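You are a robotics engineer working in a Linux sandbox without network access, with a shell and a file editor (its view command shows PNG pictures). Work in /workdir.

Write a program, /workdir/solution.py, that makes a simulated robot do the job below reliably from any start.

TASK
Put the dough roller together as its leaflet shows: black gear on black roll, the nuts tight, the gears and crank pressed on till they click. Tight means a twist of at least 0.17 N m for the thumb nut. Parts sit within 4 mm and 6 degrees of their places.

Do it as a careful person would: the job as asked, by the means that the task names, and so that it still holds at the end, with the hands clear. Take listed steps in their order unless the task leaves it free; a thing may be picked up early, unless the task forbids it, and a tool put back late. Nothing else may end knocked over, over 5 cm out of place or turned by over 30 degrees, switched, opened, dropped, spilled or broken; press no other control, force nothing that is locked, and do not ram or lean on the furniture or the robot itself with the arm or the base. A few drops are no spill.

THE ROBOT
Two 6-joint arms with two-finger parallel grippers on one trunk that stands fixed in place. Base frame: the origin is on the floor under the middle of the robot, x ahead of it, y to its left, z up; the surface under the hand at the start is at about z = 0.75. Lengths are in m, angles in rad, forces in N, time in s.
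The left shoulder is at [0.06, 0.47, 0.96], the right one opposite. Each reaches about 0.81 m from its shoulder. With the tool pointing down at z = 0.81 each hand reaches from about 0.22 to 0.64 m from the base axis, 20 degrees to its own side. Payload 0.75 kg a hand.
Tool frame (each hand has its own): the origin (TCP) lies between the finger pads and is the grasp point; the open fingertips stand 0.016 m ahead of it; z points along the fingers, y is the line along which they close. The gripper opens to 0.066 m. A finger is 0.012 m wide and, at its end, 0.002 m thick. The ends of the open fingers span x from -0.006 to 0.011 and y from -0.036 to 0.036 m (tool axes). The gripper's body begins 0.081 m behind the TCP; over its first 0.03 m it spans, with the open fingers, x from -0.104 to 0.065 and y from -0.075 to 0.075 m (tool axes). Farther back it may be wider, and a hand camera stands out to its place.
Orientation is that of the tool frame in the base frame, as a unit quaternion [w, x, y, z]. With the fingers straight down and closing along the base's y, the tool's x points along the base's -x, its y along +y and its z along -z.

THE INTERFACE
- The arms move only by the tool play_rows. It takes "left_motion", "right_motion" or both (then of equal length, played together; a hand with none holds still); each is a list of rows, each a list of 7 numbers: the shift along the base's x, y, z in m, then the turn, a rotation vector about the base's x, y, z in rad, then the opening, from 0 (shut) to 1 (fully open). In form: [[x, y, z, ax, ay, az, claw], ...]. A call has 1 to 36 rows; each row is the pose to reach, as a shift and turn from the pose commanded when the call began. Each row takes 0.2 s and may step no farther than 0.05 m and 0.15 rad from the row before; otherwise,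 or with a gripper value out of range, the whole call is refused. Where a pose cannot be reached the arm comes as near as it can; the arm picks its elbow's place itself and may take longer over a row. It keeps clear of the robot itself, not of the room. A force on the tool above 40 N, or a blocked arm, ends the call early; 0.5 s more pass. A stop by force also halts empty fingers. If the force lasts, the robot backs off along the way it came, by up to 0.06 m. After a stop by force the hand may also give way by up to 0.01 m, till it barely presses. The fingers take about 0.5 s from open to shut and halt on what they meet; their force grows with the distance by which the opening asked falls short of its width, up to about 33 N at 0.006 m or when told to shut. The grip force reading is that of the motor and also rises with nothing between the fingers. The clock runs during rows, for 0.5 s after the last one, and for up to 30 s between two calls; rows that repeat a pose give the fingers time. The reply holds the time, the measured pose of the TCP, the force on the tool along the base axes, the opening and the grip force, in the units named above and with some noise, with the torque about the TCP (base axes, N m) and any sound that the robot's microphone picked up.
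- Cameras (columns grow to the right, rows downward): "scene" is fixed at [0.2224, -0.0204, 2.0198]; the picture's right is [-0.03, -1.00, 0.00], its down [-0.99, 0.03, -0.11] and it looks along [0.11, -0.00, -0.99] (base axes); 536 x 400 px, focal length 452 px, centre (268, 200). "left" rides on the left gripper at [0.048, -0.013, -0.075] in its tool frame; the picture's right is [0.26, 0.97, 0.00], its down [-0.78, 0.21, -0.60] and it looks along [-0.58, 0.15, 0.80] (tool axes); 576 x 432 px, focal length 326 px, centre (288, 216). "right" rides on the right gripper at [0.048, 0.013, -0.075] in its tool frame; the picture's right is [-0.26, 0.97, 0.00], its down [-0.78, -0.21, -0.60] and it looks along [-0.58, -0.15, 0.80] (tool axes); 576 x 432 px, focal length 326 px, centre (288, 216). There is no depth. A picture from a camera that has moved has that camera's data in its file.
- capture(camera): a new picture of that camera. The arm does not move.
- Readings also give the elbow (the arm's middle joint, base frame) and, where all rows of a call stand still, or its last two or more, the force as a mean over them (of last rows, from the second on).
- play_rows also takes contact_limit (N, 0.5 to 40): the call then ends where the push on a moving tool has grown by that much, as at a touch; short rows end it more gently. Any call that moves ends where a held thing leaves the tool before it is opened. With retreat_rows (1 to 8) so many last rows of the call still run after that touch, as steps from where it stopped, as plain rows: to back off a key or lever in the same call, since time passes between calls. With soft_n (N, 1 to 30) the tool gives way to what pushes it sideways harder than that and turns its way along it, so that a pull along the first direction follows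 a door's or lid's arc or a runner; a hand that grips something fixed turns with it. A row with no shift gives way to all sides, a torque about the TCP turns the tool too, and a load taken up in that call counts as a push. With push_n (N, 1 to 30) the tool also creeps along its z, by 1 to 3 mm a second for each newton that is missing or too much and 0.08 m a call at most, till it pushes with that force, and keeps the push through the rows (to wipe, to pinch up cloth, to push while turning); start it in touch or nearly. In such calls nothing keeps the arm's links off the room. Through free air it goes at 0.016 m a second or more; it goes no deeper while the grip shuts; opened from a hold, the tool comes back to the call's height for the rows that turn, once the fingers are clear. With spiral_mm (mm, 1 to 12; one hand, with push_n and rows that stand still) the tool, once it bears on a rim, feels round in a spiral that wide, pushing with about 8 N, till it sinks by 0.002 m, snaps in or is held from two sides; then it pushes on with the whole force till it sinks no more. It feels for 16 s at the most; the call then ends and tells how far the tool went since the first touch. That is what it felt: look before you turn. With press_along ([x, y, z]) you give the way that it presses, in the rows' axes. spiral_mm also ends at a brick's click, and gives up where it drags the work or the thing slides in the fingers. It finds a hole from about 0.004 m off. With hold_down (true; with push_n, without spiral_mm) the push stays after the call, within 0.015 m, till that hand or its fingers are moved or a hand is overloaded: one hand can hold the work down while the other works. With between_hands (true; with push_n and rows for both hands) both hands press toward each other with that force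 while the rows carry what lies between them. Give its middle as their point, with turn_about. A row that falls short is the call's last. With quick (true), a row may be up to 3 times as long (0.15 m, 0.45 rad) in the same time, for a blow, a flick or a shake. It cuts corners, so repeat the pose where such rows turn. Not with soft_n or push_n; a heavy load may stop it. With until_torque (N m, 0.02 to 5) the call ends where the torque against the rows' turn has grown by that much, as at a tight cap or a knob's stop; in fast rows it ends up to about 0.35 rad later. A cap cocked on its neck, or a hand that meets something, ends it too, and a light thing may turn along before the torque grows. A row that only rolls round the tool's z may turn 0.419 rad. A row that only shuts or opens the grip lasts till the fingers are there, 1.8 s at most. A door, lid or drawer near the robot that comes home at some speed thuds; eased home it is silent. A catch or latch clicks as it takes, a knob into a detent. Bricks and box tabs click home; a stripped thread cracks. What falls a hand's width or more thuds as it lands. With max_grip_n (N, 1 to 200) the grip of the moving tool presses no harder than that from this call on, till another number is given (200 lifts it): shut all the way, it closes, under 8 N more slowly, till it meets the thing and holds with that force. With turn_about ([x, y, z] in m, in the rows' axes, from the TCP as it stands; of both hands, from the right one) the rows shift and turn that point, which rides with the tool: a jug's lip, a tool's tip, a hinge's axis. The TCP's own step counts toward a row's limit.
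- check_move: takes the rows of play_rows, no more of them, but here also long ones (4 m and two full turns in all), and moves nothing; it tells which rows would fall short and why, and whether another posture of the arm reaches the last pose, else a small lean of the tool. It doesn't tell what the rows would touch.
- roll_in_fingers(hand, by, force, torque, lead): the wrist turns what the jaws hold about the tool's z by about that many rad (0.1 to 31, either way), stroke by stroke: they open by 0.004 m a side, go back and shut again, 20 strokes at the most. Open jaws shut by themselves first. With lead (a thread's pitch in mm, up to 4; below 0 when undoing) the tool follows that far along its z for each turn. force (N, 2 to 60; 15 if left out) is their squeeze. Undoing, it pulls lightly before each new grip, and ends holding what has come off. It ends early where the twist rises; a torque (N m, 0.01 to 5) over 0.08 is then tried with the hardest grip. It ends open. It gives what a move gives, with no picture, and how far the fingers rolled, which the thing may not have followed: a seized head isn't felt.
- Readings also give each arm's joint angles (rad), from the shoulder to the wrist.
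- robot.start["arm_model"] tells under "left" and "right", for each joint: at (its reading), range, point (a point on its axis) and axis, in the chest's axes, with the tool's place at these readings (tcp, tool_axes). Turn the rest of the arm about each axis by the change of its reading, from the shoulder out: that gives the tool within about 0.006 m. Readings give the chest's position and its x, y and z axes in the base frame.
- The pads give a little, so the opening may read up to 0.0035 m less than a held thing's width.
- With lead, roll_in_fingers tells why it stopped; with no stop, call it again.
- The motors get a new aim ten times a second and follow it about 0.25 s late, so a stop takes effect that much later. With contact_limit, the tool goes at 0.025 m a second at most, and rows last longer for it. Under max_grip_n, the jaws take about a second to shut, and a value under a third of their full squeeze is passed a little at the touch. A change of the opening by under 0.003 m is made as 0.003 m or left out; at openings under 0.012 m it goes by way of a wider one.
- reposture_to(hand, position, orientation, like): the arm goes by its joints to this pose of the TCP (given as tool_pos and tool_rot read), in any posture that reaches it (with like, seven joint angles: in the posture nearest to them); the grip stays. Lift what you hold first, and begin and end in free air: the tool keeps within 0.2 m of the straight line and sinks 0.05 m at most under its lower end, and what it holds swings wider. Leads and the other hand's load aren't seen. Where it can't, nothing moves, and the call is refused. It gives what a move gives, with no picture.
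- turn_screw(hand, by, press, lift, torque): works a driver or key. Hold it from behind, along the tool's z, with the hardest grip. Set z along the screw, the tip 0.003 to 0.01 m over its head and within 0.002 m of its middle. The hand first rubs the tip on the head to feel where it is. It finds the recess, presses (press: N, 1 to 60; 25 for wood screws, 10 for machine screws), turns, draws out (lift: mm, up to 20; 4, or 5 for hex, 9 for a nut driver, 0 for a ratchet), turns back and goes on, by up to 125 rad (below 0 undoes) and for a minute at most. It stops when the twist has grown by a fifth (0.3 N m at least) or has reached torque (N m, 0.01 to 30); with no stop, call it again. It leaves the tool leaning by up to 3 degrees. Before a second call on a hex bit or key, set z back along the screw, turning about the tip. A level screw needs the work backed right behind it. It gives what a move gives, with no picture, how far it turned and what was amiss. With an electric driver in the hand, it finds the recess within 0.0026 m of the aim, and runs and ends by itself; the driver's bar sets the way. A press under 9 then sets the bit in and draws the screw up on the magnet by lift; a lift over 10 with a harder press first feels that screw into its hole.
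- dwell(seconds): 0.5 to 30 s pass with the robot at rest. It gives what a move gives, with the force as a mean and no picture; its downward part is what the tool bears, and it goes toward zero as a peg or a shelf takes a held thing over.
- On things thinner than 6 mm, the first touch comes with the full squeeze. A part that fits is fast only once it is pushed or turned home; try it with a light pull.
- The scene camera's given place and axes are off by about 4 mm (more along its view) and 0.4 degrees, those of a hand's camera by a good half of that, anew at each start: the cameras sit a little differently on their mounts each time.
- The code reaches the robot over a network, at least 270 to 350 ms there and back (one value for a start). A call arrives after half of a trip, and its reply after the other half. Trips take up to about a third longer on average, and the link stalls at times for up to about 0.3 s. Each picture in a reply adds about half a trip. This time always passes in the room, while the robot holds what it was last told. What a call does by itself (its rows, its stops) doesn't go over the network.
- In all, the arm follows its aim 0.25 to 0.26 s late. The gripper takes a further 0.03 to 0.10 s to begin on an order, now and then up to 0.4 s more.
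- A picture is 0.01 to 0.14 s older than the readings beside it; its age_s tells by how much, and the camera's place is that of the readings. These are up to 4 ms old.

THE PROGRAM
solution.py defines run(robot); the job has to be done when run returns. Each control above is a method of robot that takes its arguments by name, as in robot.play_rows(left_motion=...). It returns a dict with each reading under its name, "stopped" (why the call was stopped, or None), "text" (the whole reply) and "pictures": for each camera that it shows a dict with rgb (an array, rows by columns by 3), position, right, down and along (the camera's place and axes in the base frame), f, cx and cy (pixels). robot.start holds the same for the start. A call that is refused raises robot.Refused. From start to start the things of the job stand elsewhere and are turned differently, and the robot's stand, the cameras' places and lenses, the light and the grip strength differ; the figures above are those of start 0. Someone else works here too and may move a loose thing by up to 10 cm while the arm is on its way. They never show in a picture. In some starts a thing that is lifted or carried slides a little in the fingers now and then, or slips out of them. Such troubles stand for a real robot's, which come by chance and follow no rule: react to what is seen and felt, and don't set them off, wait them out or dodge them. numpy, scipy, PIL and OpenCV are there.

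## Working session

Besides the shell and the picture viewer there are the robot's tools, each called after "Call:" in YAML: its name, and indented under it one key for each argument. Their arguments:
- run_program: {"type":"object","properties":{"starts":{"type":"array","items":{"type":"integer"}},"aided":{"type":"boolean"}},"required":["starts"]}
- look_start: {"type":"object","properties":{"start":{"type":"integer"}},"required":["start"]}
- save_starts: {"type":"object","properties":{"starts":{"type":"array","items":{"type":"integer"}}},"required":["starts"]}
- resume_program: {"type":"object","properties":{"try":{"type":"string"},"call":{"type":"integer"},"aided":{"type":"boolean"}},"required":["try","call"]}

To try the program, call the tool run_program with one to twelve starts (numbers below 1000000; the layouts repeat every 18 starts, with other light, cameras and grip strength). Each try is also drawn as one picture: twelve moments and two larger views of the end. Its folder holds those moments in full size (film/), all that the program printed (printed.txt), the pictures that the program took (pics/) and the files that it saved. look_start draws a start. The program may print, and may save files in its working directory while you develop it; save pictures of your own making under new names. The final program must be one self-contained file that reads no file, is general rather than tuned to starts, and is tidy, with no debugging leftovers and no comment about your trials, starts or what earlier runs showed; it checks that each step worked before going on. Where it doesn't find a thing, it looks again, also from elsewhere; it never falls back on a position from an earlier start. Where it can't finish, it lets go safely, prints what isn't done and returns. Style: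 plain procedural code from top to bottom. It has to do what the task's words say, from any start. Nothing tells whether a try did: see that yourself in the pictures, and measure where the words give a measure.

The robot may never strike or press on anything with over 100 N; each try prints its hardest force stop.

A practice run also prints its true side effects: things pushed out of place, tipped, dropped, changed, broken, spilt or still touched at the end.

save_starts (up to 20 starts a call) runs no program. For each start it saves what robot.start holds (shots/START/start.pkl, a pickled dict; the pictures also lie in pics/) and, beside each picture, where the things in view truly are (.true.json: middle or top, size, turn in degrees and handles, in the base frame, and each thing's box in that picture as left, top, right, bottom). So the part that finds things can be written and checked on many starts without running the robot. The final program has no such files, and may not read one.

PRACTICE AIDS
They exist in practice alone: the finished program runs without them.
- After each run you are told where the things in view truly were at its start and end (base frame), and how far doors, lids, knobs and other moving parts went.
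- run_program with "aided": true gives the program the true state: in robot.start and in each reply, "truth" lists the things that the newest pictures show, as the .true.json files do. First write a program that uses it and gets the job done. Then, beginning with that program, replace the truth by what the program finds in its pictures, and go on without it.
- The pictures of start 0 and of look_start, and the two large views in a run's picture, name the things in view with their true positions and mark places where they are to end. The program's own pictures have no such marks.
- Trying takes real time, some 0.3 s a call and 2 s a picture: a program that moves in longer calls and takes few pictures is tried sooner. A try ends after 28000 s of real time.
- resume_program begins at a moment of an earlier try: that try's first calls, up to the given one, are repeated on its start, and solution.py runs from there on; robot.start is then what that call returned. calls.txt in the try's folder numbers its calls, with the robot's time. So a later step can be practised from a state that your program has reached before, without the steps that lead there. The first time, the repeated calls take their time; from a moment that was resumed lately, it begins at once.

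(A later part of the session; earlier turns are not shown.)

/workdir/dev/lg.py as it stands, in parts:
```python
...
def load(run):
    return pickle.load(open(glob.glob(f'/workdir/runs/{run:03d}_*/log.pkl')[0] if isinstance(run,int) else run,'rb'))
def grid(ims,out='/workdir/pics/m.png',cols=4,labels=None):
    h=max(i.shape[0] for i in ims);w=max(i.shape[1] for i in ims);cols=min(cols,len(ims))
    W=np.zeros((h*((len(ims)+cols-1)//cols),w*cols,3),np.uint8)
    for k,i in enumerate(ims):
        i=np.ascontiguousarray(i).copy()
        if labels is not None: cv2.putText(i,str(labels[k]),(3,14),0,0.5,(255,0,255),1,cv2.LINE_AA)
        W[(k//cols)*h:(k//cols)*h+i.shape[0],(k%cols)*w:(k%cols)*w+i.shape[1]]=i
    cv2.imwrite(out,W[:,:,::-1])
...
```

```bash
cd /workdir && cat src/10_geom.py dev/base0.py dev/sv.py dev/e1.py
```

```text
import numpy as np
import cv2
from scipy.spatial.transform import Rotation

MM = 0.001
EX, EY, EZ = np.eye(3)


# ---------------------------------------------------------------- poses (4 x 4 matrices)

def turn(vector):
    return cv2.Rodrigues(np.array(vector, float))[0]


def turn_vector(R):
    return Rotation.from_matrix(R).as_rotvec()


def pose(p=(0, 0, 0), R=np.eye(3)):
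    T = np.eye(4)
    T[:3, :3], T[:3, 3] = R, p
    return T


def inv(T):
    return pose(-T[:3, :3].T @ T[:3, 3], T[:3, :3].T)


def apply(T, points):
    return np.asarray(points) @ T[:3, :3].T + T[:3, 3]


def shifted(T, shift):
    return pose(T[:3, 3] + shift, T[:3, :3])


def nudged(T, step, about=None):
    """T shifted by step[:3] and turned by step[3:] (base axes) about a point, by default its origin."""
    about = T[:3, 3] if about is None else about
    R = turn(step[3:])
    return pose(about + step[:3] + R @ (T[:3, 3] - about), R @ T[:3, :3])


def difference(A, B):
    """The step that nudges B into A."""
    return np.r_[A[:3, 3] - B[:3, 3], turn_vector(A[:3, :3] @ B[:3, :3].T)]


def norm(v):
    return np.linalg.norm(v, axis=-1)


def unit(v):
    v = np.asarray(v, float)
    return v / np.maximum(norm(v), 1e-12)[..., None]


# ---------------------------------------------------------------- shapes: unions of convex solids, drawn in mm

def prism(axis, outline, start, end, end_outline=None):
    """A convex outline, given in the two other coordinates, drawn out along an axis."""
    ends = (outline, start), (outline if end_outline is None else end_outline, end)
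    return np.array([np.insert(np.array(o, float), axis, level, axis=1) for o, level in ends]) * MM


def box(x0, x1, y0, y1, z0, z1):
    return prism(2, [(x0, y0), (x1, y0), (x1, y1), (x0, y1)], z0, z1)


def circle(radius, centre=(0, 0), sides=24):
    a = (np.arange(sides) + 0.5) * 2 * np.pi / sides
    return np.c_[np.cos(a), np.sin(a)] * radius * (1 + (np.pi / sides) ** 2 / 3) + centre


def rod(axis, radius, start, end, centre=(0, 0), end_radius=None, sides=24):
    return prism(axis, circle(radius, centre, sides), start, end, circle(end_radius or radius, centre, sides))


def sheet(x0, x1, a, b, thickness):
    """A flat sheet along x whose middle line runs from a to b (y, z)."""
    a, b = np.array(a, float), np.array(b, float)
    n = unit([a[1] - b[1], b[0] - a[0]]) * thickness / 2
    return prism(0, [a - n, b - n, b + n, a + n], x0, x1)


def mirrored(solids, *axes):
    for axis in axes:
        solids = solids + [s * (1 - 2 * np.eye(3)[axis]) for s in solids]
    return solids


def faces_of(solid):
    """Outward planes (normal, offset) of a solid: its sides, then its two ends."""
    A, B = solid
    normals = np.cross(np.roll(A, -1, 0) - A + np.roll(B, -1, 0) - B, B - A)
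    ends = [np.cross(E - E.mean(0), np.roll(E, -1, 0) - E.mean(0)).sum(0) for E in solid]
    normals, points = unit(np.vstack([normals * 1e6, np.array(ends) * 1e6])), np.vstack([A, A[0], B[0]])
    normals *= np.sign(np.sum(normals * (points - solid.mean((0, 1))), 1))[:, None]
    return np.c_[normals, np.sum(normals * points, 1)]


def depth_outside(shape, points):
    """About how far points (in the shape's own axes) lie outside it; negative inside."""
    heights = points @ shape['planes'][:, :3].T - shape['planes'][:, 3]
    return np.maximum.reduceat(heights, shape['starts'], axis=1).min(1)


def make_shape(solids, spacing, holes=(), colours='steel'):
    """Planes, visible edge samples and surface samples of a union of solids.

    holes are (axis, radius, level, centre, facing): round openings that only show as outlines."""
    faces = [faces_of(s) for s in solids]
    colours = [colours] * len(solids) if isinstance(colours, str) else colours
    shape = dict(solids=solids, planes=np.vstack(faces), starts=np.cumsum([0] + [len(f) for f in faces[:-1]]))
    edges, skin = [], []
    for index, (solid, planes) in enumerate(zip(solids, faces)):
        n, corners = solid.shape[1], solid.reshape(-1, 3)
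        for i in range(n):
            j = (i + 1) % n
            for a, b, f, g in ((i, j, i, n), (n + i, n + j, i, n + 1), (j, n + j, i, j)):
                length = norm(corners[b] - corners[a]) / (spacing * MM)
                count = int(length + (i * 0.618) % 1)
                for t in (np.arange(count) + 0.5) / max(count, 1):
                    edges.append(np.r_[corners[a] + t * (corners[b] - corners[a]), unit(corners[b] - corners[a]),
                                       planes[f, :3], planes[g, :3], index, a, b, t])
            skin += [np.r_[p, planes[i, :3], index] for p in spread(corners[[i, j, n + j, n + i]], spacing)]
        for end in (0, 1):
            skin += [np.r_[p, planes[n + end, :3], index] for p in spread(solid[end], spacing)]
    edges, skin = np.array(edges), np.array(skin)
    u = edges[:, 6:9]
    v = np.cross(edges[:, 3:6], u)
    around = [edges[:, :3] + 0.3 * MM * (np.cos(a) * u + np.sin(a) * v) for a in (np.arange(24) + 0.3) * np.pi / 12]
    filled = np.sum([depth_outside(shape, p) < 0 for p in around], 0)
    smooth = np.sum(edges[:, 6:9] * edges[:, 9:12], 1) > 0.85
    keep = np.where(smooth, filled <= 12, (filled != 12) & (filled < 23))
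    edges = np.c_[edges, np.where(smooth, 0, np.where(filled < 12, 1, 2))][keep]
    for axis, radius, level, centre, facing in holes:
        rim = rod(axis, radius, level, level, centre, sides=max(10, int(9 * radius / spacing)))[0]
        for p, t in zip(rim, unit(np.roll(rim, -1, 0) - np.roll(rim, 1, 0))):
            edges = np.vstack([edges, np.r_[p, t, np.tile(np.eye(3)[axis] * facing, 2), -1, 0, 0, 0, 1]])
    skin = skin[depth_outside(shape, skin[:, :3] + 0.2 * MM * skin[:, 3:6]) > 0]
    corners = np.vstack([s.reshape(-1, 3) for s in solids])
    shape.update(edge=edges[:, :3], tangent=edges[:, 3:6], sides=edges[:, 6:12].reshape(-1, 2, 3), kind=edges[:, 16],
                 source=edges[:, 12:16], skin=skin[:, :3], normal=skin[:, 3:6], corners=corners,
                 colour=np.array(colours)[skin[:, 6].astype(int)], middle=(corners.min(0) + corners.max(0)) / 2)
    shape['radius'] = norm(corners - shape['middle']).max()
    return shape


def spread(polygon, spacing):
    """Evenly spread points in a convex polygon."""
    a, b, c = polygon[0], polygon[1:-1], polygon[2:]
    areas = np.cumsum(norm(np.cross(b - a, c - a))) / 2
    count = int(areas[-1] / (1.5 * spacing * MM) ** 2 + (polygon.sum() * 7919) % 1)
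    k = np.arange(count) + 0.5
    share = k / max(count, 1) * areas[-1]
    which = np.searchsorted(areas, share)
    before = np.r_[0, areas][which]
    r, s = np.sqrt((k * 0.618034) % 1)[:, None], ((share - before) / (areas[which] - before + 1e-15))[:, None]
    return a + r * ((1 - s) * b[which] + s * c[which] - a)


def hidden(shape, points, eye):
    """Whether the shape stands between each point and the eye (all in the shape's own axes)."""
    normals = shape['planes'][:, :3].T.astype(np.float32)
    rays = (eye - points).astype(np.float32) @ normals
    room = shape['planes'][:, 3].astype(np.float32) - 0.2 * MM - points.astype(np.float32) @ normals
    t = room / np.where(np.abs(rays) < 1e-9, 1e-9, rays)
    enter = np.maximum.reduceat(np.where(rays < -1e-9, t, 0), shape['starts'], axis=1)
    leave = np.minimum.reduceat(np.where(rays >= -1e-9, t, 1), shape['starts'], axis=1)
    return (np.maximum(enter, 0) < np.minimum(leave, 1)).any(1)


def visible_edges(shape, eye):
    """Indices of the edge samples seen from the eye, and which of them lie on an outline."""
    facing = np.einsum('nkj,nj->nk', shape['sides'], unit(eye - shape['edge'])) > 0
    outline = (facing[:, 0] != facing[:, 1]) & (shape['kind'] < 2)
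    index = np.flatnonzero(outline | ((shape['kind'] > 0) & facing.any(1)))
    index = index[~hidden(shape, shape['edge'][index], eye)]
    return index, outline[index]
import numpy as np, json, pickle, os
from scipy.spatial.transform import Rotation as Rot
from PIL import Image

def qmat(q):
    return Rot.from_quat([q[1], q[2], q[3], q[0]]).as_matrix()
def mquat(R):
    x, y, z, w = Rot.from_matrix(R).as_quat()
    return [float(w), float(x), float(y), float(z)]
def rv(v):
    return Rot.from_rotvec(v).as_matrix()
DOWN = np.diag([-1., 1., -1.])
CAM = {'left': (np.array([0.048, -0.013, -0.075]), np.array([[0.26, 0.97, 0], [-0.78, 0.21, -0.6], [-0.58, 0.15, 0.8]]).T),
       'right': (np.array([0.048, 0.013, -0.075]), np.array([[-0.26, 0.97, 0], [-0.78, -0.21, -0.6], [-0.58, -0.15, 0.8]]).T)}
S = {}
def init(robot):
    S['r'] = robot
    S['last'] = robot.start
    for h in ('left', 'right'):
        S[h] = [np.array(robot.start[h + '_tool_pos']), qmat(robot.start[h + '_tool_rot']), 1.0]
def pose(h):
    return np.array(S['last'][h + '_tool_pos']), qmat(S['last'][h + '_tool_rot'])
def goto(h, p, R=None, g=None, step=0.04, astep=0.13, hold=0, **kw):
    p0, R0, g0 = S[h]
    R = R0 if R is None else R
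    g = g0 if g is None else g
    d = np.array(p) - p0
    w = Rot.from_matrix(R @ R0.T).as_rotvec()
    n = int(max(1, np.ceil(np.linalg.norm(d) / step), np.ceil(np.linalg.norm(w) / astep)))
    rows = [[*map(float, d * k / n), *map(float, w * k / n), g] for k in range(1, n + 1)]
    rows += [rows[-1]] * hold
    r = S['r'].play_rows(**{h + '_motion': rows}, **kw)
    S[h] = [np.array(p, float), R, g]
    S['last'] = r
    return r
def brief(h):
    r = S['last']; p, R = pose(h)
    print(h, 't', r['clock'], 'err', np.round((p - S[h][0]) * 1000, 1), 'rot', np.round(np.degrees(Rot.from_matrix(R @ S[h][1].T).as_rotvec()), 1), 'F', r[h + '_contact_force'], 'T', r[h+'_torque'], 'w', r[h + '_gripper_width'], 'gf', r[h + '_grasp_force'], r['stopped'])

SIDE = {'left': -1.0, 'right': 1.0}
LO = np.array([-3.054, -1.815, 0.035, -3.054, -1.832, -3.054]); HI = np.array([3.054, 1.2217, 3.106, 3.054, 2.199, 3.054])
def rz(a): return rv([0, 0, a])
def ry(a): return rv([0, a, 0])
def rx(a): return rv([a, 0, 0])
def shoulder(h): return np.array([0.06, -0.47 * SIDE[h], 0.96])
def fk(h, q):
    s = SIDE[h]
    R = rz(s * q[0]) @ ry(q[1]); p = shoulder(h) + R @ [0.0595, 0, 0.3]
    R = R @ ry(q[2]); p = p + R @ [0, 0, 0.3]
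    R = R @ rz(s * q[3]) @ ry(q[4]) @ rz(s * q[5])
    return p + R @ [0, 0, 0.1998], R
def ik(h, p, R, flip=False):
    s = SIDE[h]
    w = np.array(p) - R[:, 2] * 0.1998 - shoulder(h)
    a, b = np.hypot(0.0595, 0.3), 0.3
    d = np.linalg.norm(w)
    if d >= a + b: return None
    yaw = np.arctan2(w[1], w[0]); off = np.arctan2(0.0595, 0.3)
    bend = np.arccos((d * d - a * a - b * b) / (2 * a * b))
    q2 = np.arctan2(np.hypot(w[0], w[1]), w[2]) - np.arctan2(b * np.sin(bend), a + b * np.cos(bend)) - off
    q3 = bend + off
    M = (rz(yaw) @ ry(q2 + q3)).T @ R
    k = -1 if flip else 1
    q5 = k * np.arccos(np.clip(M[2, 2], -1, 1)); q4 = np.arctan2(k * M[1, 2], k * M[0, 2]); q6 = np.arctan2(k * M[2, 1], -k * M[2, 0])
    q = np.array([s * yaw, q2, q3, s * q4, q5, s * q6])
    return q if np.all(q > LO) and np.all(q < HI) else None
def joints(h):
    q = S['last'][h + '_joint angles']; return np.array(q[:2] + q[3:])
def repost(h, p, R, q=None):
    q = ik(h, p, R) if q is None else q
    r = S['r'].reposture_to(hand=h, position=[float(x) for x in p], orientation=mquat(R), like=[float(x) for x in (*q[:2], 0, *q[2:])])
    S[h][0] = np.array(p, float); S[h][1] = R; S['last'] = r
    return r
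def ortho(M):
    u, _, vt = np.linalg.svd(M); return u @ vt
def cam_of(h, p, R):
    return p + R @ CAM[h][0], R @ ortho(CAM[h][1])

LOG = []
def snap(h, tag=''):
    r = S['r'].capture(camera=h)
    d = {k: v for k, v in S['last'].items() if k not in ('pictures', 'text', 'arm_model')}
    pic = r['pictures'][h]
    LOG.append(dict(cam=h, tag=tag, pic=pic, read=d, truth=r.get('truth'), cmd=[np.copy(x) for x in S[h]] if h in S else None))
    return pic
def dump():
    pickle.dump(LOG, open('log.pkl', 'wb'))
HULL = np.array([[x * (0.005 + (0.016 - z) * 0.25), y * (0.036 + (0.016 - z) * 0.1), z] for x in (-1, 1) for y in (-1, 1) for z in np.linspace(0.016, -0.08, 9)] + [[x, y, z] for x in np.linspace(-0.104, 0.065, 9) for y in np.linspace(-0.075, 0.075, 8) for z in (-0.08, -0.11, -0.16)])
OBST = []
def clearance(p, R):
    P = p + HULL @ R.T
    c = P[:, 2].min() - 0.76
    for o, yaw, half in OBST:
        d = np.abs((P - o) @ rz(yaw)) - half
        c = min(c, np.linalg.norm(np.maximum(d, 0), axis=1).min())
    return c
def look_pose(h, T, dist, az, el, zmin, uv=None, q0=None):
    uv = uv or ((275, 215) if h == 'left' else (301, 215))
    d = -np.array([np.cos(el) * np.cos(az), np.cos(el) * np.sin(az), np.sin(el)])
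    c = np.array(T) - d * dist
    r = ortho(CAM[h][1]) @ np.array([(uv[0] - 288) / 326.3, (uv[1] - 216) / 326.3, 1]); r /= np.linalg.norm(r)
    R0 = Rot.align_vectors([d], [r])[0].as_matrix()
    q0 = joints(h) if q0 is None else q0
    best = None
    for a in np.arange(0, 6.28, 0.1):
        R = rv(d * a) @ R0; p = c - R @ CAM[h][0]
        if clearance(p, R) < zmin: continue
        q = ik(h, p, R)
        if q is None or q[1] > 1.17 or q[2] < 0.3 or q[4] > 2.1: continue
        cost = np.sum((q - q0) ** 2 * [1, 1, 1, 1, 1, 0.1]) + 3 * (R[2, 2] + 1)
        if best is None or cost < best[0]: best = (cost, p, R, q)
    return best
def obstacles(truth):
    OBST.clear()
    for t in truth:
        c = np.array(t['centre']); yaw = np.radians(t['yaw'])
        if t['name'] == 'roller frame':
            for a in (-0.065, 0.065):
                OBST.append((c + rz(yaw) @ [a, 0, 0], yaw, np.array([0.018, 0.058, 0.057])))
        elif t['tilt'] == 0: OBST.append((c, yaw, np.array(t['size']) / 2))
        else:
            r = max(t['size']) / 2
            OBST.append((c, yaw, np.array([r, r, t['foot_top_z'][1] - c[2]])))
def rise(h):
    p, R = pose(h)
    for up in ([0, 0, 1], -R[:, 2] + [0, 0, 1], -R[:, 2]):
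        up = np.array(up, float); up /= np.linalg.norm(up)
        if ik(h, p + up * 0.09, R) is not None:
            return p + up * 0.09
def survey(robot, h, name, T, views, zmin=0.022):
    for dist, az, el in views:
        for d in (dist, dist + 0.02, dist + 0.04):
            b = look_pose(h, T, d, np.radians(az), np.radians(el), zmin)
            if b is not None: break
        if b is None: continue
        try:
            R = b[2]
            for up in ([0, 0, 1], -R[:, 2] + [0, 0, 1], -R[:, 2], None):
                if up is None: break
                up = np.array(up, float); up *= 0.11 / np.linalg.norm(up)
                if ik(h, b[1] + up, R) is not None: break
            if up is None: continue
            repost(h, b[1] + up, R)
            goto(h, b[1] + [0, 0, 0.008], R, step=0.025, hold=3)
        except robot.Refused as e:
            print('refused', name, e); continue
        snap(h, name)
        goto(h, b[1] + up, R)
ring = lambda d, el, n=8, o=0: [(d, a + o, el) for a in np.arange(n) * 360 / n]
def run(robot):
    init(robot)
    tr = robot.start['truth']
    obstacles(tr)
    get = lambda n: [t for t in tr if t['name'] == n]
    repost('right', [0.25, -0.5, 1.1], DOWN)
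    repost('left', [0.25, 0.5, 1.1], DOWN)
    snap('scene')
    F = np.array(get('roller frame')[0]['centre'])
    std = lambda d: [(d, 180, 89)] + ring(d, 55, 6) + ring(d, 25, 6, 30)
    survey(robot, 'left', 'frame', F, [(0.25, 180, 89)] + ring(0.25, 55, 4))
    for n in ('finger guard', 'feed chute'):
        survey(robot, 'left', n[:6].strip(), np.array(get(n)[0]['centre']), std(0.17), 0.03)
    repost('left', [0.25, 0.5, 1.1], DOWN)
    survey(robot, 'right', 'frame', F, [(0.25, 180, 89)] + ring(0.25, 55, 4))
    if F[1] > 0:
        survey(robot, 'right', 'nut', np.array([0.403, -0.546, 0.758]), [(0.12, 180, 89)] + ring(0.12, 55, 3) + ring(0.13, 25, 3, 30), 0.03)
        survey(robot, 'right', 'cover', np.array(get('gear cover')[0]['centre']) + [0, 0, 0.03], [(0.16, 180, 89)] + ring(0.17, 45, 4), 0.03)
    else:
        repost('right', [0.25, -0.5, 1.1], DOWN)
        OBST.clear()
        P = np.array([0.38, 0.0, 1.03])
        for g in (1.0, 0.0):
            for yaw in (0, 90):
                R = rz(np.radians(yaw)) @ DOWN
                repost('left', P, R); goto('left', P, R, g, hold=3); snap('left', 'own')
                for az, el in ((-90, 0), (-130, -10), (-70, -25)):
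                    b = look_pose('right', P + [0, 0, 0.05], 0.27, np.radians(az), np.radians(el), 0.12)
                    if b is None: continue
                    try: repost('right', b[1], b[2], b[3])
                    except robot.Refused as e: continue
                    S['last'] = robot.dwell(seconds=1); snap('right', 'grip')
        for g in (0.0, 0.25, 0.5, 0.75):
            goto('left', P, R, g, hold=3); snap('left', 'own')
    dump()
```

```bash
cd /workdir && cat dev/lg.py dev/mfit.py dev/kin.py dev/p0.py
```

```text
import pickle,sys,numpy as np,cv2,glob
def load(run):
    return pickle.load(open(glob.glob(f'/workdir/runs/{run:03d}_*/log.pkl')[0] if isinstance(run,int) else run,'rb'))
def grid(ims,out='/workdir/pics/m.png',cols=4,labels=None):
    h=max(i.shape[0] for i in ims);w=max(i.shape[1] for i in ims);cols=min(cols,len(ims))
    W=np.zeros((h*((len(ims)+cols-1)//cols),w*cols,3),np.uint8)
    for k,i in enumerate(ims):
        i=np.ascontiguousarray(i).copy()
        if labels is not None: cv2.putText(i,str(labels[k]),(3,14),0,0.5,(255,0,255),1,cv2.LINE_AA)
        W[(k//cols)*h:(k//cols)*h+i.shape[0],(k%cols)*w:(k%cols)*w+i.shape[1]]=i
    cv2.imwrite(out,W[:,:,::-1])
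if __name__=='__main__':
    L=load(int(sys.argv[1]));tag=sys.argv[2];sc=float(sys.argv[3]);cols=int(sys.argv[4]);b=list(map(int,sys.argv[5:9])) or [0,0,576,432]
    idx=[i for i,l in enumerate(L) if l['tag']==tag] if not tag[0].isdigit() else list(map(int,tag.split(',')))
    grid([cv2.resize(L[i]['pic']['rgb'][b[1]:b[3],b[0]:b[2]],None,fx=sc,fy=sc,interpolation=cv2.INTER_CUBIC if sc>1 else cv2.INTER_AREA) for i in idx],cols=cols,labels=idx)
# dev tool: fit parametric models + per-view poses to pictures
import sys; sys.path.insert(0,'/workdir/dev')
exec(open('/workdir/src/10_geom.py').read())
from lg import *
np.set_printoptions(precision=2,suppress=True,linewidth=160)
def ortho(M):
    u,_,vt=np.linalg.svd(M);return u@vt
def mkview(l):
    p=l['pic'];v=dict(rgb=p['rgb'],f=p['f'],c=np.array([p['cx'],p['cy']])-0.5,cam=l['cam'],l=l)
    v['T']=pose(p['position'],ortho(np.array([p['right'],p['down'],p['along']]).T))
    v['img']=cv2.GaussianBlur(np.sqrt(p['rgb'].astype(np.float32)+8)*16,(0,0),0.7)
    m=np.zeros(p['rgb'].shape[:2],np.uint8)
    if l['cam']!='scene' and l['read'][l['cam']+'_gripper_width']>0.06:
        for poly in ([(0,135),(192,116),(193,160),(35,432),(0,432)],[(398,170),(576,270),(576,432),(425,432),(380,200)]):
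            poly=np.array(poly)
            if l['cam']=='right': poly[:,0]=576-poly[:,0]
            cv2.fillPoly(m,[poly],1)
        m=cv2.dilate(m,np.ones((17,17),np.uint8))
    v['mask']=m
    return v
def proj(v,Pc): return Pc[...,:2]/np.maximum(Pc[...,2:],1e-3)*v['f']+v['c']
def samples(v,sh,M):
    # M: object in camera
    idx,out=visible_edges(sh,inv(M)[:3,3])
    Pc=apply(M,sh['edge'][idx]);uv=proj(v,Pc)
    t=unit(proj(v,Pc+sh['tangent'][idx]@M[:3,:3].T*1e-4)-uv);n=np.c_[-t[:,1],t[:,0]]
    H,W=v['mask'].shape
    ok=(uv[:,0]>3)&(uv[:,0]<W-4)&(uv[:,1]>3)&(uv[:,1]<H-4)&(Pc[:,2]>0.02)
    ok[ok]=v['mask'][uv[ok,1].astype(int),uv[ok,0].astype(int)]==0
    return idx[ok],Pc[ok],uv[ok],t[ok],n[ok]
def profile(v,uv,t,n,R):
    s=np.arange(-R-1,R+1.01,0.5)
    acc=0
    for k in (-2,-1,0,1,2):
        g=(uv[:,None]+n[:,None]*s[None,:,None]+t[:,None]*k).astype(np.float32)
        acc=acc+cv2.remap(v['img'],g[...,0],g[...,1],cv2.INTER_LINEAR,borderMode=cv2.BORDER_REPLICATE)
    g=norm(acc[:,2:]-acc[:,:-2])/5/1.73
    return s[1:-1],g
def match(v,uv,t,n,R):
    s,g=profile(v,uv,t,n,R)
    pk=(g[:,1:-1]>=g[:,2:])&(g[:,1:-1]>g[:,:-2])
    w=np.where(pk,g[:,1:-1]**2/(g[:,1:-1]**2+3**2),0)
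    k=np.argmax(w*np.exp(-0.5*(s[1:-1]/(R*0.6))**2),1);i=np.arange(len(k))
    a,b,c=g[i,k],g[i,k+1],g[i,k+2]
    d=s[k+1]+0.5*np.clip(0.5*(a-c)/np.minimum(a-2*b+c,-1e-6),-1,1)
    return d,w[i,k]
def jac(v,Pc,n,about):
    a=np.c_[n,-np.sum(n*Pc[:,:2],1)/Pc[:,2]]*(v['f']/Pc[:,2:])
    return a,np.c_[a,np.cross(Pc-about,a)]
def coarse(v,sh,M,rng=45,rolls=(-5,-2.5,0,2.5,5),scales=(0.97,1,1.03)):
    gx=cv2.Sobel(v['img'],-1,1,0)/8;gy=cv2.Sobel(v['img'],-1,0,1)/8
    maps=[]
    for a in np.arange(8)*np.pi/8:
        g=norm(gx*np.cos(a)+gy*np.sin(a))/1.73;o=norm(-gx*np.sin(a)+gy*np.cos(a))/1.73
        g=np.maximum(g-1.5*o,0);g=g*g/(g*g+9)*(v['mask']==0)
        g=cv2.GaussianBlur(cv2.dilate(g.astype('f4'),np.ones((3,3))),(0,0),1.5)
        maps.append(np.pad(g-cv2.blur(g,(25,25))*0.7,rng+1))
    best=(-1e9,)
    o=apply(M,sh['middle'])
    for r in rolls:
      for s in scales:
        M2=nudged(M,np.r_[o*(s-1),unit(o)*np.radians(r)],o)
        idx,Pc,uv,t,n=samples(v,sh,M2)
        if len(idx)<10: return M
        b=np.round(np.arctan2(n[:,1],n[:,0])/(np.pi/8)).astype(int)%8
        acc=0
        for (x,y),k in list(zip(np.round(uv).astype(int)+1,b))[::max(1,len(b)//400)]:
            acc=acc+maps[k][y:y+2*rng+1,x:x+2*rng+1]
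        acc=acc/len(b[::max(1,len(b)//400)])
        y,x=np.unravel_index(acc.argmax(),acc.shape)
        if acc.max()>best[0]: best=(acc.max(),M2,x-rng,y-rng)
    _,M2,dx,dy=best
    u=proj(v,o);a=unit(np.r_[(u-v['c'])/v['f'],1]);b=unit(np.r_[(u+[dx,dy]-v['c'])/v['f'],1])
    return nudged(M2,np.r_[0,0,0,np.cross(a,b)],np.zeros(3))
def refine(v,sh,M,Rs=(8,6,5,4,3,2,2),sig=(0.01,0.05)):
    M0=M.copy();P=np.diag([sig[0]**-2]*3+[sig[1]**-2]*3)
    for R in Rs:
        idx,Pc,uv,t,n=samples(v,sh,M)
        if len(idx)<10: return M,0
        d,w=match(v,uv,t,n,R);a,J=jac(v,Pc,n,M[:3,3]);x=np.zeros(6)
        for k in range(5):
            ww=w/(1+((d-J@x)/(R*(0.5 if k<2 else 0.25)))**2)**2*0.2
            x=np.linalg.solve((J.T*ww)@J+P,(J.T*ww)@d-P@difference(M,M0))
        M=nudged(M,x)
    return M,np.mean(w*np.exp(-0.5*(d/0.7)**2))
def fitparams(views,Ms,build,par,free,Rs=(5,4,3,2,2),sig=(0.01,0.05),ps=1.5):
    par=dict(par);Ms=[m.copy() for m in Ms];M0=[m.copy() for m in Ms];p0=np.array([par[k] for k in free],float)
    for R in Rs:
        sol,holes,sp=build(par);sh=make_shape(sol,sp,holes)
        def pos(sol,holes):
            out=sh['edge'].copy()
            for i,s in enumerate(sol):
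                m=sh['source'][:,0]==i;c=s.reshape(-1,3);q=sh['source'][m]
                out[m]=c[q[:,1].astype(int)]*(1-q[:,3:])+c[q[:,2].astype(int)]*q[:,3:]
            if len(holes): out[sh['source'][:,0]<0]=np.vstack([rod(h[0],h[1],h[2],h[2],h[3],sides=max(10,int(9*h0[1]/sp)))[0] for h,h0 in zip(holes,holes0)])
            return out
        holes0=holes
        D=np.stack([(pos(*build({**par,k:par[k]+0.01})[:2])-sh['edge'])/0.01 for k in free],-1)
        rows=[]
        for v,M in zip(views,Ms):
            idx,Pc,uv,t,n=samples(v,sh,M);d,w=match(v,uv,t,n,R);a,J=jac(v,Pc,n,M[:3,3])
            rows.append((np.c_[np.einsum('nj,njk->nk',a@M[:3,:3],D[idx]),J],d,w))
        K=len(free);x=np.zeros(K+6*len(views))
        pr=np.r_[[ps**-2]*K,([sig[0]**-2]*3+[sig[1]**-2]*3)*len(views)]
        e=np.r_[np.array([par[k] for k in free])-p0,np.concatenate([difference(a,b) for a,b in zip(Ms,M0)])]
        for it in range(5):
            H=np.diag(pr);g=-pr*e
            for i,(J,d,w) in enumerate(rows):
                ix=np.r_[np.arange(K),K+6*i+np.arange(6)]
                ww=w/(1+((d-J@x[ix])/(R*(0.5 if it<2 else 0.3)))**2)**2*0.3
                H[np.ix_(ix,ix)]+=(J.T*ww)@J;g[ix]+=(J.T*ww)@d
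            x=np.linalg.solve(H,g)
        for k,dx in zip(free,x): par[k]+=dx
        Ms=[nudged(M,x[K+6*i:K+6*i+6]) for i,M in enumerate(Ms)]
    sd=np.sqrt(np.diag(np.linalg.inv(H)))[:K]
    print(' '.join(f'{k}={par[k]:.2f}({s:.2f})' for k,s in zip(free,sd)))
    return par,Ms
def overlay(v,items,sc=2,size=None,centre=None,col=(255,0,255)):
    if centre is None: centre=proj(v,apply(items[0][1],items[0][0]['middle']))
    size=size or (576,432)
    o=np.array(centre)-np.array(size)/2
    A=np.array([[sc,0,-o[0]*sc],[0,sc,-o[1]*sc]])
    im=cv2.warpAffine(v['rgb'],A,(int(size[0]*sc),int(size[1]*sc)),flags=cv2.INTER_CUBIC)
    im=(255*(im/255.)**0.75).astype(np.uint8)
    for sh,M in items:
        idx,Pc,uv,t,n=samples(v,sh,M)
        for p in (uv-o)*sc: cv2.circle(im,tuple(int(x) for x in np.round(p*16)),12,col,-1,cv2.LINE_AA,4)
    return im
def tri(obs):
    A=np.zeros((3,3));b=np.zeros(3)
    for v,M,u in obs:
        C=inv(M);d=unit(C[:3,:3]@np.r_[(np.array(u)-v['c'])/v['f'],1]);Q=np.eye(3)-np.outer(d,d);A+=Q;b+=Q@C[:3,3]
    return np.linalg.solve(A,b)*1000
def ortho_view(v,M,axis,level,lo,hi,sc=8,step=5):
    # rectify the picture on an axis-aligned plane of the object, with a mm grid
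    a=np.arange(lo[0],hi[0],1/sc);b=np.arange(hi[1],lo[1],-1/sc)
    G=np.stack(np.meshgrid(a,b),-1);P=np.insert(G,axis,level,axis=2)*MM
    uv=proj(v,apply(M,P)).astype('f4');im=cv2.remap(v['rgb'],uv[...,0],uv[...,1],cv2.INTER_CUBIC)
    im=(255*(im/255.)**0.65).astype(np.uint8)
    for x in np.arange(np.ceil(lo[0]/step)*step,hi[0],step):
        for y in np.arange(np.ceil(lo[1]/step)*step,hi[1],step): cv2.circle(im,(int((x-lo[0])*sc),int((hi[1]-y)*sc)),1,(255,0,255),-1)
        if x%(2*step)==0: cv2.putText(im,f'{x:.0f}',(int((x-lo[0])*sc)-8,im.shape[0]-3),0,0.4,(255,255,0),1,cv2.LINE_AA)
    for y in np.arange(np.ceil(lo[1]/step)*step,hi[1],step):
        if y%(2*step)==0: cv2.putText(im,f'{y:.0f}',(1,int((hi[1]-y)*sc)+4),0,0.4,(255,255,0),1,cv2.LINE_AA)
    return im
from scipy.optimize import least_squares
SIDE={'left':-1.,'right':1.}
def chain(h,q):
    s=SIDE[h];p=np.array([0.06,-0.47*s,0.96]);R=np.eye(3);P=[];A=[]
    for a,ax,off in zip(q,(s*EZ,EY,EY,s*EZ,EY,s*EZ),([0,0,0],[0.0595,0,0.3],[0,0,0.2],[0,0,0.1],[0,0,0.1048],[0,0,0.095])):
        P.append(p);A.append(R@ax);R=R@turn(ax*a);p=p+R@off
    return pose(p,R),np.array(P),np.array(A)
def qof(l,h=None):
    q=l['read'][(h or l['cam'])+'_joint angles'];return np.array(q[:2]+q[3:])
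def grav(h,q):
    T,P,A=chain(h,q)
    ms=[(1,0.8,P[1]*0.35+P[2]*0.65),(2,0.3,(P[2]+P[3])/2),(3,0.4,(P[3]+P[4])/2),(4,0.1,(P[4]+P[5])/2),(5,0.6,apply(T,[-0.01,0,-0.11]))]
    return np.array([sum(A[j]@np.cross(c-P[j],[0,0,-9.81*m]) for k,m,c in ms if k>=j) for j in range(6)])
def truecam(l,x,Tc):
    h=l['cam'];q=qof(l);g=grav(h,q)
    dq=x[:6]+x[6:12]*g+x[18:24]*np.tanh(g/0.05)
    T0=chain(h,q)[0];T1=chain(h,q+dq)[0]
    return T1@inv(T0)@Tc@pose(x[12:15],turn(x[15:18]))
KSIG=np.r_[[0.03]*6,[0.003,0.003,0.005,0.03,0.03,0.03],[0.002]*3,[0.004]*3,[0.005]*6]
def fitkin(V,Ms,W,loss=1.0,ksig=KSIG):
    n=len(ksig)
    def res(x):
        Wn=nudged(W,x[2*n:]);out=[]
        for v,M in zip(V,Ms):
            k=0 if v['cam']=='left' else n
            P=inv(truecam(v['l'],x[k:k+n],v['T']))@Wn;o=apply(inv(M),[0,0,0.13])
            out.append(np.r_[(apply(P,o)-apply(M,o))/0.0005,turn_vector(P[:3,:3]@M[:3,:3].T)/0.003])
        return np.array(out)
    def f(x):
        r=res(x);r=r/np.sqrt(1+(r**2).mean(1,keepdims=True)/4)
        return np.r_[r.ravel(),x[:2*n]/np.tile(ksig,2),x[2*n:]/[0.0005,0.0005,0.0005,1e-4,1e-4,0.005]]
    r=least_squares(f,np.zeros(2*n+6),x_scale=0.01,max_nfev=15)
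    return r.x[:n],r.x[n:2*n],nudged(W,r.x[2*n:]),res(r.x)
exec(open('/workdir/dev/mfit.py').read());exec(open('/workdir/dev/kin.py').read())
L=load(6)
_,_,xl,xr,Wf=pickle.load(open('/workdir/dev/f5.pkl','rb'))
def views(ix,L=L):
    V=[mkview(L[i]) for i in ix]
    for v in V: v['C']=truecam(v['l'],xl if v['cam']=='left' else xr,v['T'])
    return V
def joint_refine(V,sh,W,Rs=(10,8,6,4,3,2)):
    for R in Rs:
        rows=[]
        for v in V:
            M=inv(v['C'])@W;idx,Pc,uv,t,n=samples(v,sh,M)
            if len(idx)<5: continue
            d,w=match(v,uv,t,n,R);a,J=jac(v,Pc,n,M[:3,3]);Rc=v['C'][:3,:3]
            rows.append((np.c_[J[:,:3]@Rc.T,J[:,3:]@Rc.T],d,w))
        J,d,w=[np.concatenate(x) for x in zip(*rows)];x=np.zeros(6)
        for k in range(5):
            ww=w/(1+((d-J@x)/(R*0.5))**2)**2;x=np.linalg.solve((J.T*ww)@J+np.diag([1e4]*3+[100]*3),(J.T*ww)@d)
        W=nudged(W,x)
    return W
def fitpart(ix,build,par,W,fixed=(),show=None,size=(230,200),sc=1.9,Rs=(5,4,3,2,2),L=L,ps=1.5,cols=4):
    V=views(ix,L);sol,holes,sp=build(par);sh=make_shape(sol,sp,holes)
    W=joint_refine(V,sh,W)
    Ms=[inv(v['C'])@W for v in V]
    Ms=[refine(v,sh,M,(5,4,3),(0.001,0.005))[0] for v,M in zip(V,Ms)]
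    par,Ms=fitparams(V,Ms,build,par,[k for k in par if k not in fixed],Rs=Rs,sig=(0.0007,0.005),ps=ps)
    sol,holes,sp=build(par);sh=make_shape(sol,sp,holes)
    print(W[:3,3]*1000,np.degrees(turn_vector(W[:3,:3])))
    ims=[overlay(V[i],[(sh,Ms[i])],sc,size) for i in (show if show is not None else range(len(V)))]
    return par,V,Ms,ims
def yawpose(p,yaw): return pose(p,turn(EZ*np.radians(yaw)))
```

```bash
cd /workdir && cat dev/p5.py dev/p3.py; ls runs/008_start15/pics runs/008_start2/pics | head -80; python3 - <<'E'
import sys; sys.path.insert(0,'dev')
from lg import *
L=load('runs/008_start2/log.pkl')
print([(i,l['tag'],l['cam']) for i,l in enumerate(L)])
grid([L[i]['pic']['rgb'] for i in range(3,11)],cols=3,labels=list(range(3,11)))
E
```

```text
exec(open('/workdir/dev/p0.py').read())
out=[]
par=dict(hl=21,hr=9.5,br=5.2,a0=5.5,a1=10.5,aw=7,al=58,gr=9.5,gz=52,ge=55)
def build(p):
    g=type('P',(),p)
    return [rod(0,g.hr,0,g.hl),box(g.a0,g.a1,-g.aw,g.aw,-g.al,-6),rod(0,g.gr,g.a1+2,g.ge-2,(0,-g.gz)),rod(0,g.gr,g.a1+2,g.a1,(0,-g.gz),g.gr-2),rod(0,g.gr,g.ge-2,g.ge,(0,-g.gz),g.gr-2)],[(0,g.br,0,(0,0),-1),(0,g.br,g.hl,(0,0),1)],1.5
W=yawpose([0.54,-0.31,0.758],-90)@pose([0.003,-0.02,0.0095],turn(EX*np.pi/2))
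par,V,Ms,ims=fitpart(range(55,65),build,par,W,show=[3,7],size=(230,200),sc=1.9);out+=ims
par=dict(x=15.75,y=39,t=2.5,h=99,s0=-22.5,s1=-8.5,sh=80,tx=6,ty=12,th=113,t2=2.5,tt=2.5)
def build(p):
    g=type('P',(),p)
    return mirrored([box(-g.x,g.x,g.y-g.t,g.y,0,g.h)],1)+[box(-g.x,g.x,-g.y+g.t,g.y-g.t,g.h-g.tt,g.h),box(g.x-g.t2,g.x,-g.y+g.t,g.s0,0,g.h-g.tt),box(g.x-g.t2,g.x,g.s1,g.y-g.t,0,g.h-g.tt),box(g.x-g.t2,g.x,g.s0,g.s1,g.sh,g.h-g.tt),box(-g.tx,g.tx,-g.ty,g.ty,g.h,g.th)],[],2.5
c,s=np.cos(np.radians(30.5)),np.sin(np.radians(30.5))
W=yawpose([0.592,-0.579,0.75],-127)@pose([-0.052,-0.031,0.0158],np.array([[0,0,1],[s,-c,0],[c,s,0]]).T)
par,V,Ms,ims=fitpart(range(83,94),build,par,W,show=[2,4,6,8,9,10],size=(300,270),sc=1.45,Rs=(8,6,5,4,3,2),ps=2);out+=ims
grid(out)
exec(open('/workdir/dev/p0.py').read())
out=[]
par=dict(r=15,b=56,jr=5,l=82,c0=85.5,c1=88,cr=6.5,sr=4,e=138,e2=110,dy=62,dx=0)
def build(p):
    g=type('P',(),p);s=[]
    for y,e,x in((0,g.e,0),(g.dy,g.e2,g.dx)):
        s+=[rod(0,g.r,x-g.b,x+g.b,(y,0)),rod(0,g.jr,x-g.l,x-g.b,(y,0)),rod(0,g.jr,x+g.b,x+g.c0,(y,0)),rod(0,g.cr,x+g.c0,x+g.c1,(y,0)),rod(0,g.sr,x+g.c1,x+e,(y,0))]
    return s,[],2
par,V,Ms,ims=fitpart(range(12,21),build,par,yawpose([0.327,0.353,0.779],-95)@pose([-0.028,0,0]),show=[],Rs=(4,3,3,2,2),ps=2)
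o2=[ortho_view(V[5],Ms[5],2,0,(45,-12),(145,12),8.5,2.5),ortho_view(V[5],Ms[5],2,0,(45,50),(145,74),8.5,2.5),ortho_view(V[7],Ms[7],2,0,(45,-12),(145,12),8.5,2.5),ortho_view(V[2],Ms[2],2,0,(-100,50),(0,74),8.5,2.5)]
par=dict(r=15,w=12,hr=8,e=24,br=4.2,dx=60,rr=13)
def build(p):
    g=type('P',(),p);s=[];h=[]
    for x in (0,g.dx):
        s+=[rod(0,g.r,x,x+g.w),rod(0,g.hr,x+g.w,x+g.e)];h+=[(0,g.br,x,(0,0),-1),(0,g.br,x+g.e,(0,0),1)]
    return s,h,1
par,V,Ms,ims=fitpart(range(43,55),build,par,yawpose([0.445,-0.41,0.775],-90)@pose([-0.012,0,0]),show=[4,7,10],Rs=(6,4,3,3,2,2),fixed=['rr'],size=(240,200),sc=1.7)
print([np.round(inv(M)[:3,3]*1000).astype(int).tolist() for M in Ms])
ims+=[ortho_view(V[7],Ms[7],0,0,(-21,-21),(21,21),8.1,2.5)]
grid(ims,'pics/a.png');grid(o2,'pics/b.png',2)
a,b=cv2.imread('pics/a.png'),cv2.imread('pics/b.png');grid([a[...,::-1],b[...,::-1]],cols=1)
runs/008_start15/pics:
000_left.json
000_left.png
000_right.json
000_right.png
000_scene.json
000_scene.png
003_scene.json
003_scene.png
007_left.json
007_left.png
012_left.json
012_left.png
017_left.json
017_left.png
022_left.json
022_left.png
027_left.json
027_left.png
032_left.json
032_left.png
037_left.json
037_left.png
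042_left.json
042_left.png
047_left.json
047_left.png
052_left.json
052_left.png
057_left.json
057_left.png
062_left.json
062_left.png
067_left.json
067_left.png
073_right.json
073_right.png
079_right.json
079_right.png
084_right.json
084_right.png

runs/008_start2/pics:
000_left.json
000_left.png
000_right.json
000_right.png
000_scene.json
000_scene.png
003_scene.json
003_scene.png
007_left.json
007_left.png
012_left.json
012_left.png
017_left.json
017_left.png
022_left.json
022_left.png
027_left.json
027_left.png
032_left.json
032_left.png
037_left.json
037_left.png
042_left.json
042_left.png
047_left.json
047_left.png
052_left.json
052_left.png
059_right.json
059_right.png
064_right.json
064_right.png
069_right.json
069_right.png
074_right.json
074_right.png
079_right.json
[(0, '', 'scene'), (1, 'frame', 'left'), (2, 'frame', 'left'), (3, 'finger', 'left'), (4, 'finger', 'left'), (5, 'feed c', 'left'), (6, 'feed c', 'left'), (7, 'feed c', 'left'), (8, 'feed c', 'left'), (9, 'feed c', 'left'), (10, 'feed c', 'left'), (11, 'frame', 'right'), (12, 'frame', 'right'), (13, 'nut', 'right'), (14, 'nut', 'right'), (15, 'nut', 'right'), (16, 'nut', 'right'), (17, 'cover', 'right'), (18, 'cover', 'right'), (19, 'cover', 'right'), (20, 'cover', 'right'), (21, 'cover', 'right')]
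```

View /workdir/pics/m.png

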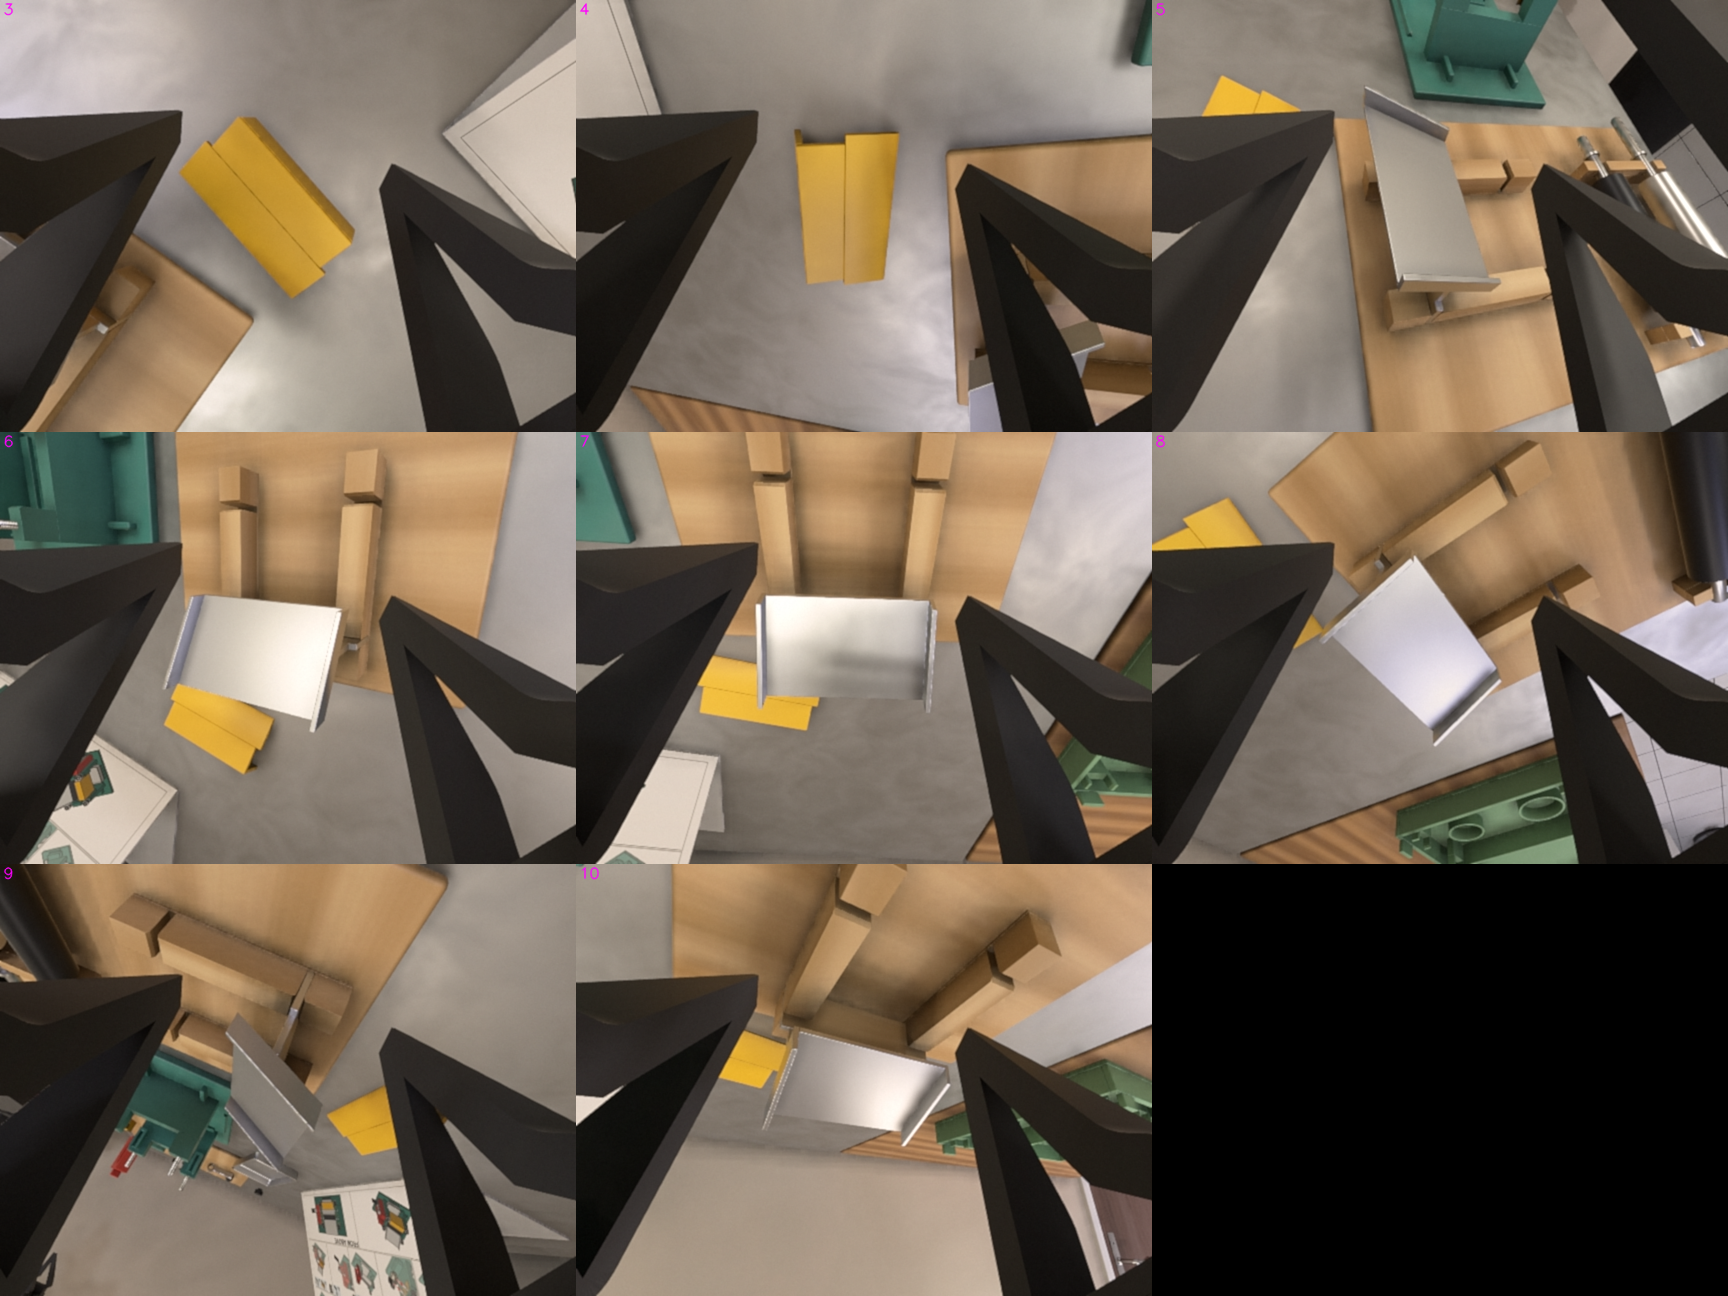

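```bash
cd /workdir && cat runs/008_start15/pics/027_left.json; python3 - <<'E'
import sys,glob; sys.path.insert(0,'dev')
from lg import *
fs=sorted(glob.glob('runs/008_start15/pics/0*_left.png'))[1:]
grid([cv2.imread(f)[...,::-1] for f in fs],cols=4,labels=[f[-12:-9] for f in fs])
L=load('runs/008_start2/log.pkl')
grid([cv2.resize(L[i]['pic']['rgb'][130:310,210:390],None,fx=2.5,fy=2.5,interpolation=cv2.INTER_CUBIC) for i in range(13,17)]+[cv2.resize(L[i]['pic']['rgb'][40:400,120:480],None,fx=1.25,fy=1.25) for i in range(17,22)],'pics/a.png',cols=4)
E
head -30 runs/008_start15/calls.txt | cut -c1-200
```

```text
{"position": [0.4515, 0.3229, 0.9483], "right": [0.6349, 0.75, -0.1859], "down": [0.7086, -0.4692, 0.527], "along": [0.308, -0.4664, -0.8292], "f": 326.3, "cx": 288.0, "cy": 216.0, "age_s": 0.044}1 1.8 s reposture_to
2 4.3 s reposture_to
3 4.7 s capture
4 8.0 s reposture_to
5 10.5 s play_rows
6 10.9 s capture
7 12.6 s play_rows
8 15.2 s reposture_to
9 17.7 s play_rows
10 18.1 s capture
11 19.7 s play_rows
12 22.0 s reposture_to
13 24.5 s play_rows
14 24.8 s capture
15 26.6 s play_rows
16 30.7 s reposture_to
17 33.1 s play_rows
18 33.5 s capture
19 35.1 s play_rows
20 37.1 s reposture_to
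21 39.6 s play_rows
22 40.0 s capture
23 41.7 s play_rows
24 43.4 s reposture_to
25 45.9 s play_rows
26 46.3 s capture
27 48.0 s play_rows
28 49.9 s reposture_to
29 52.4 s play_rows
30 52.8 s capture
```

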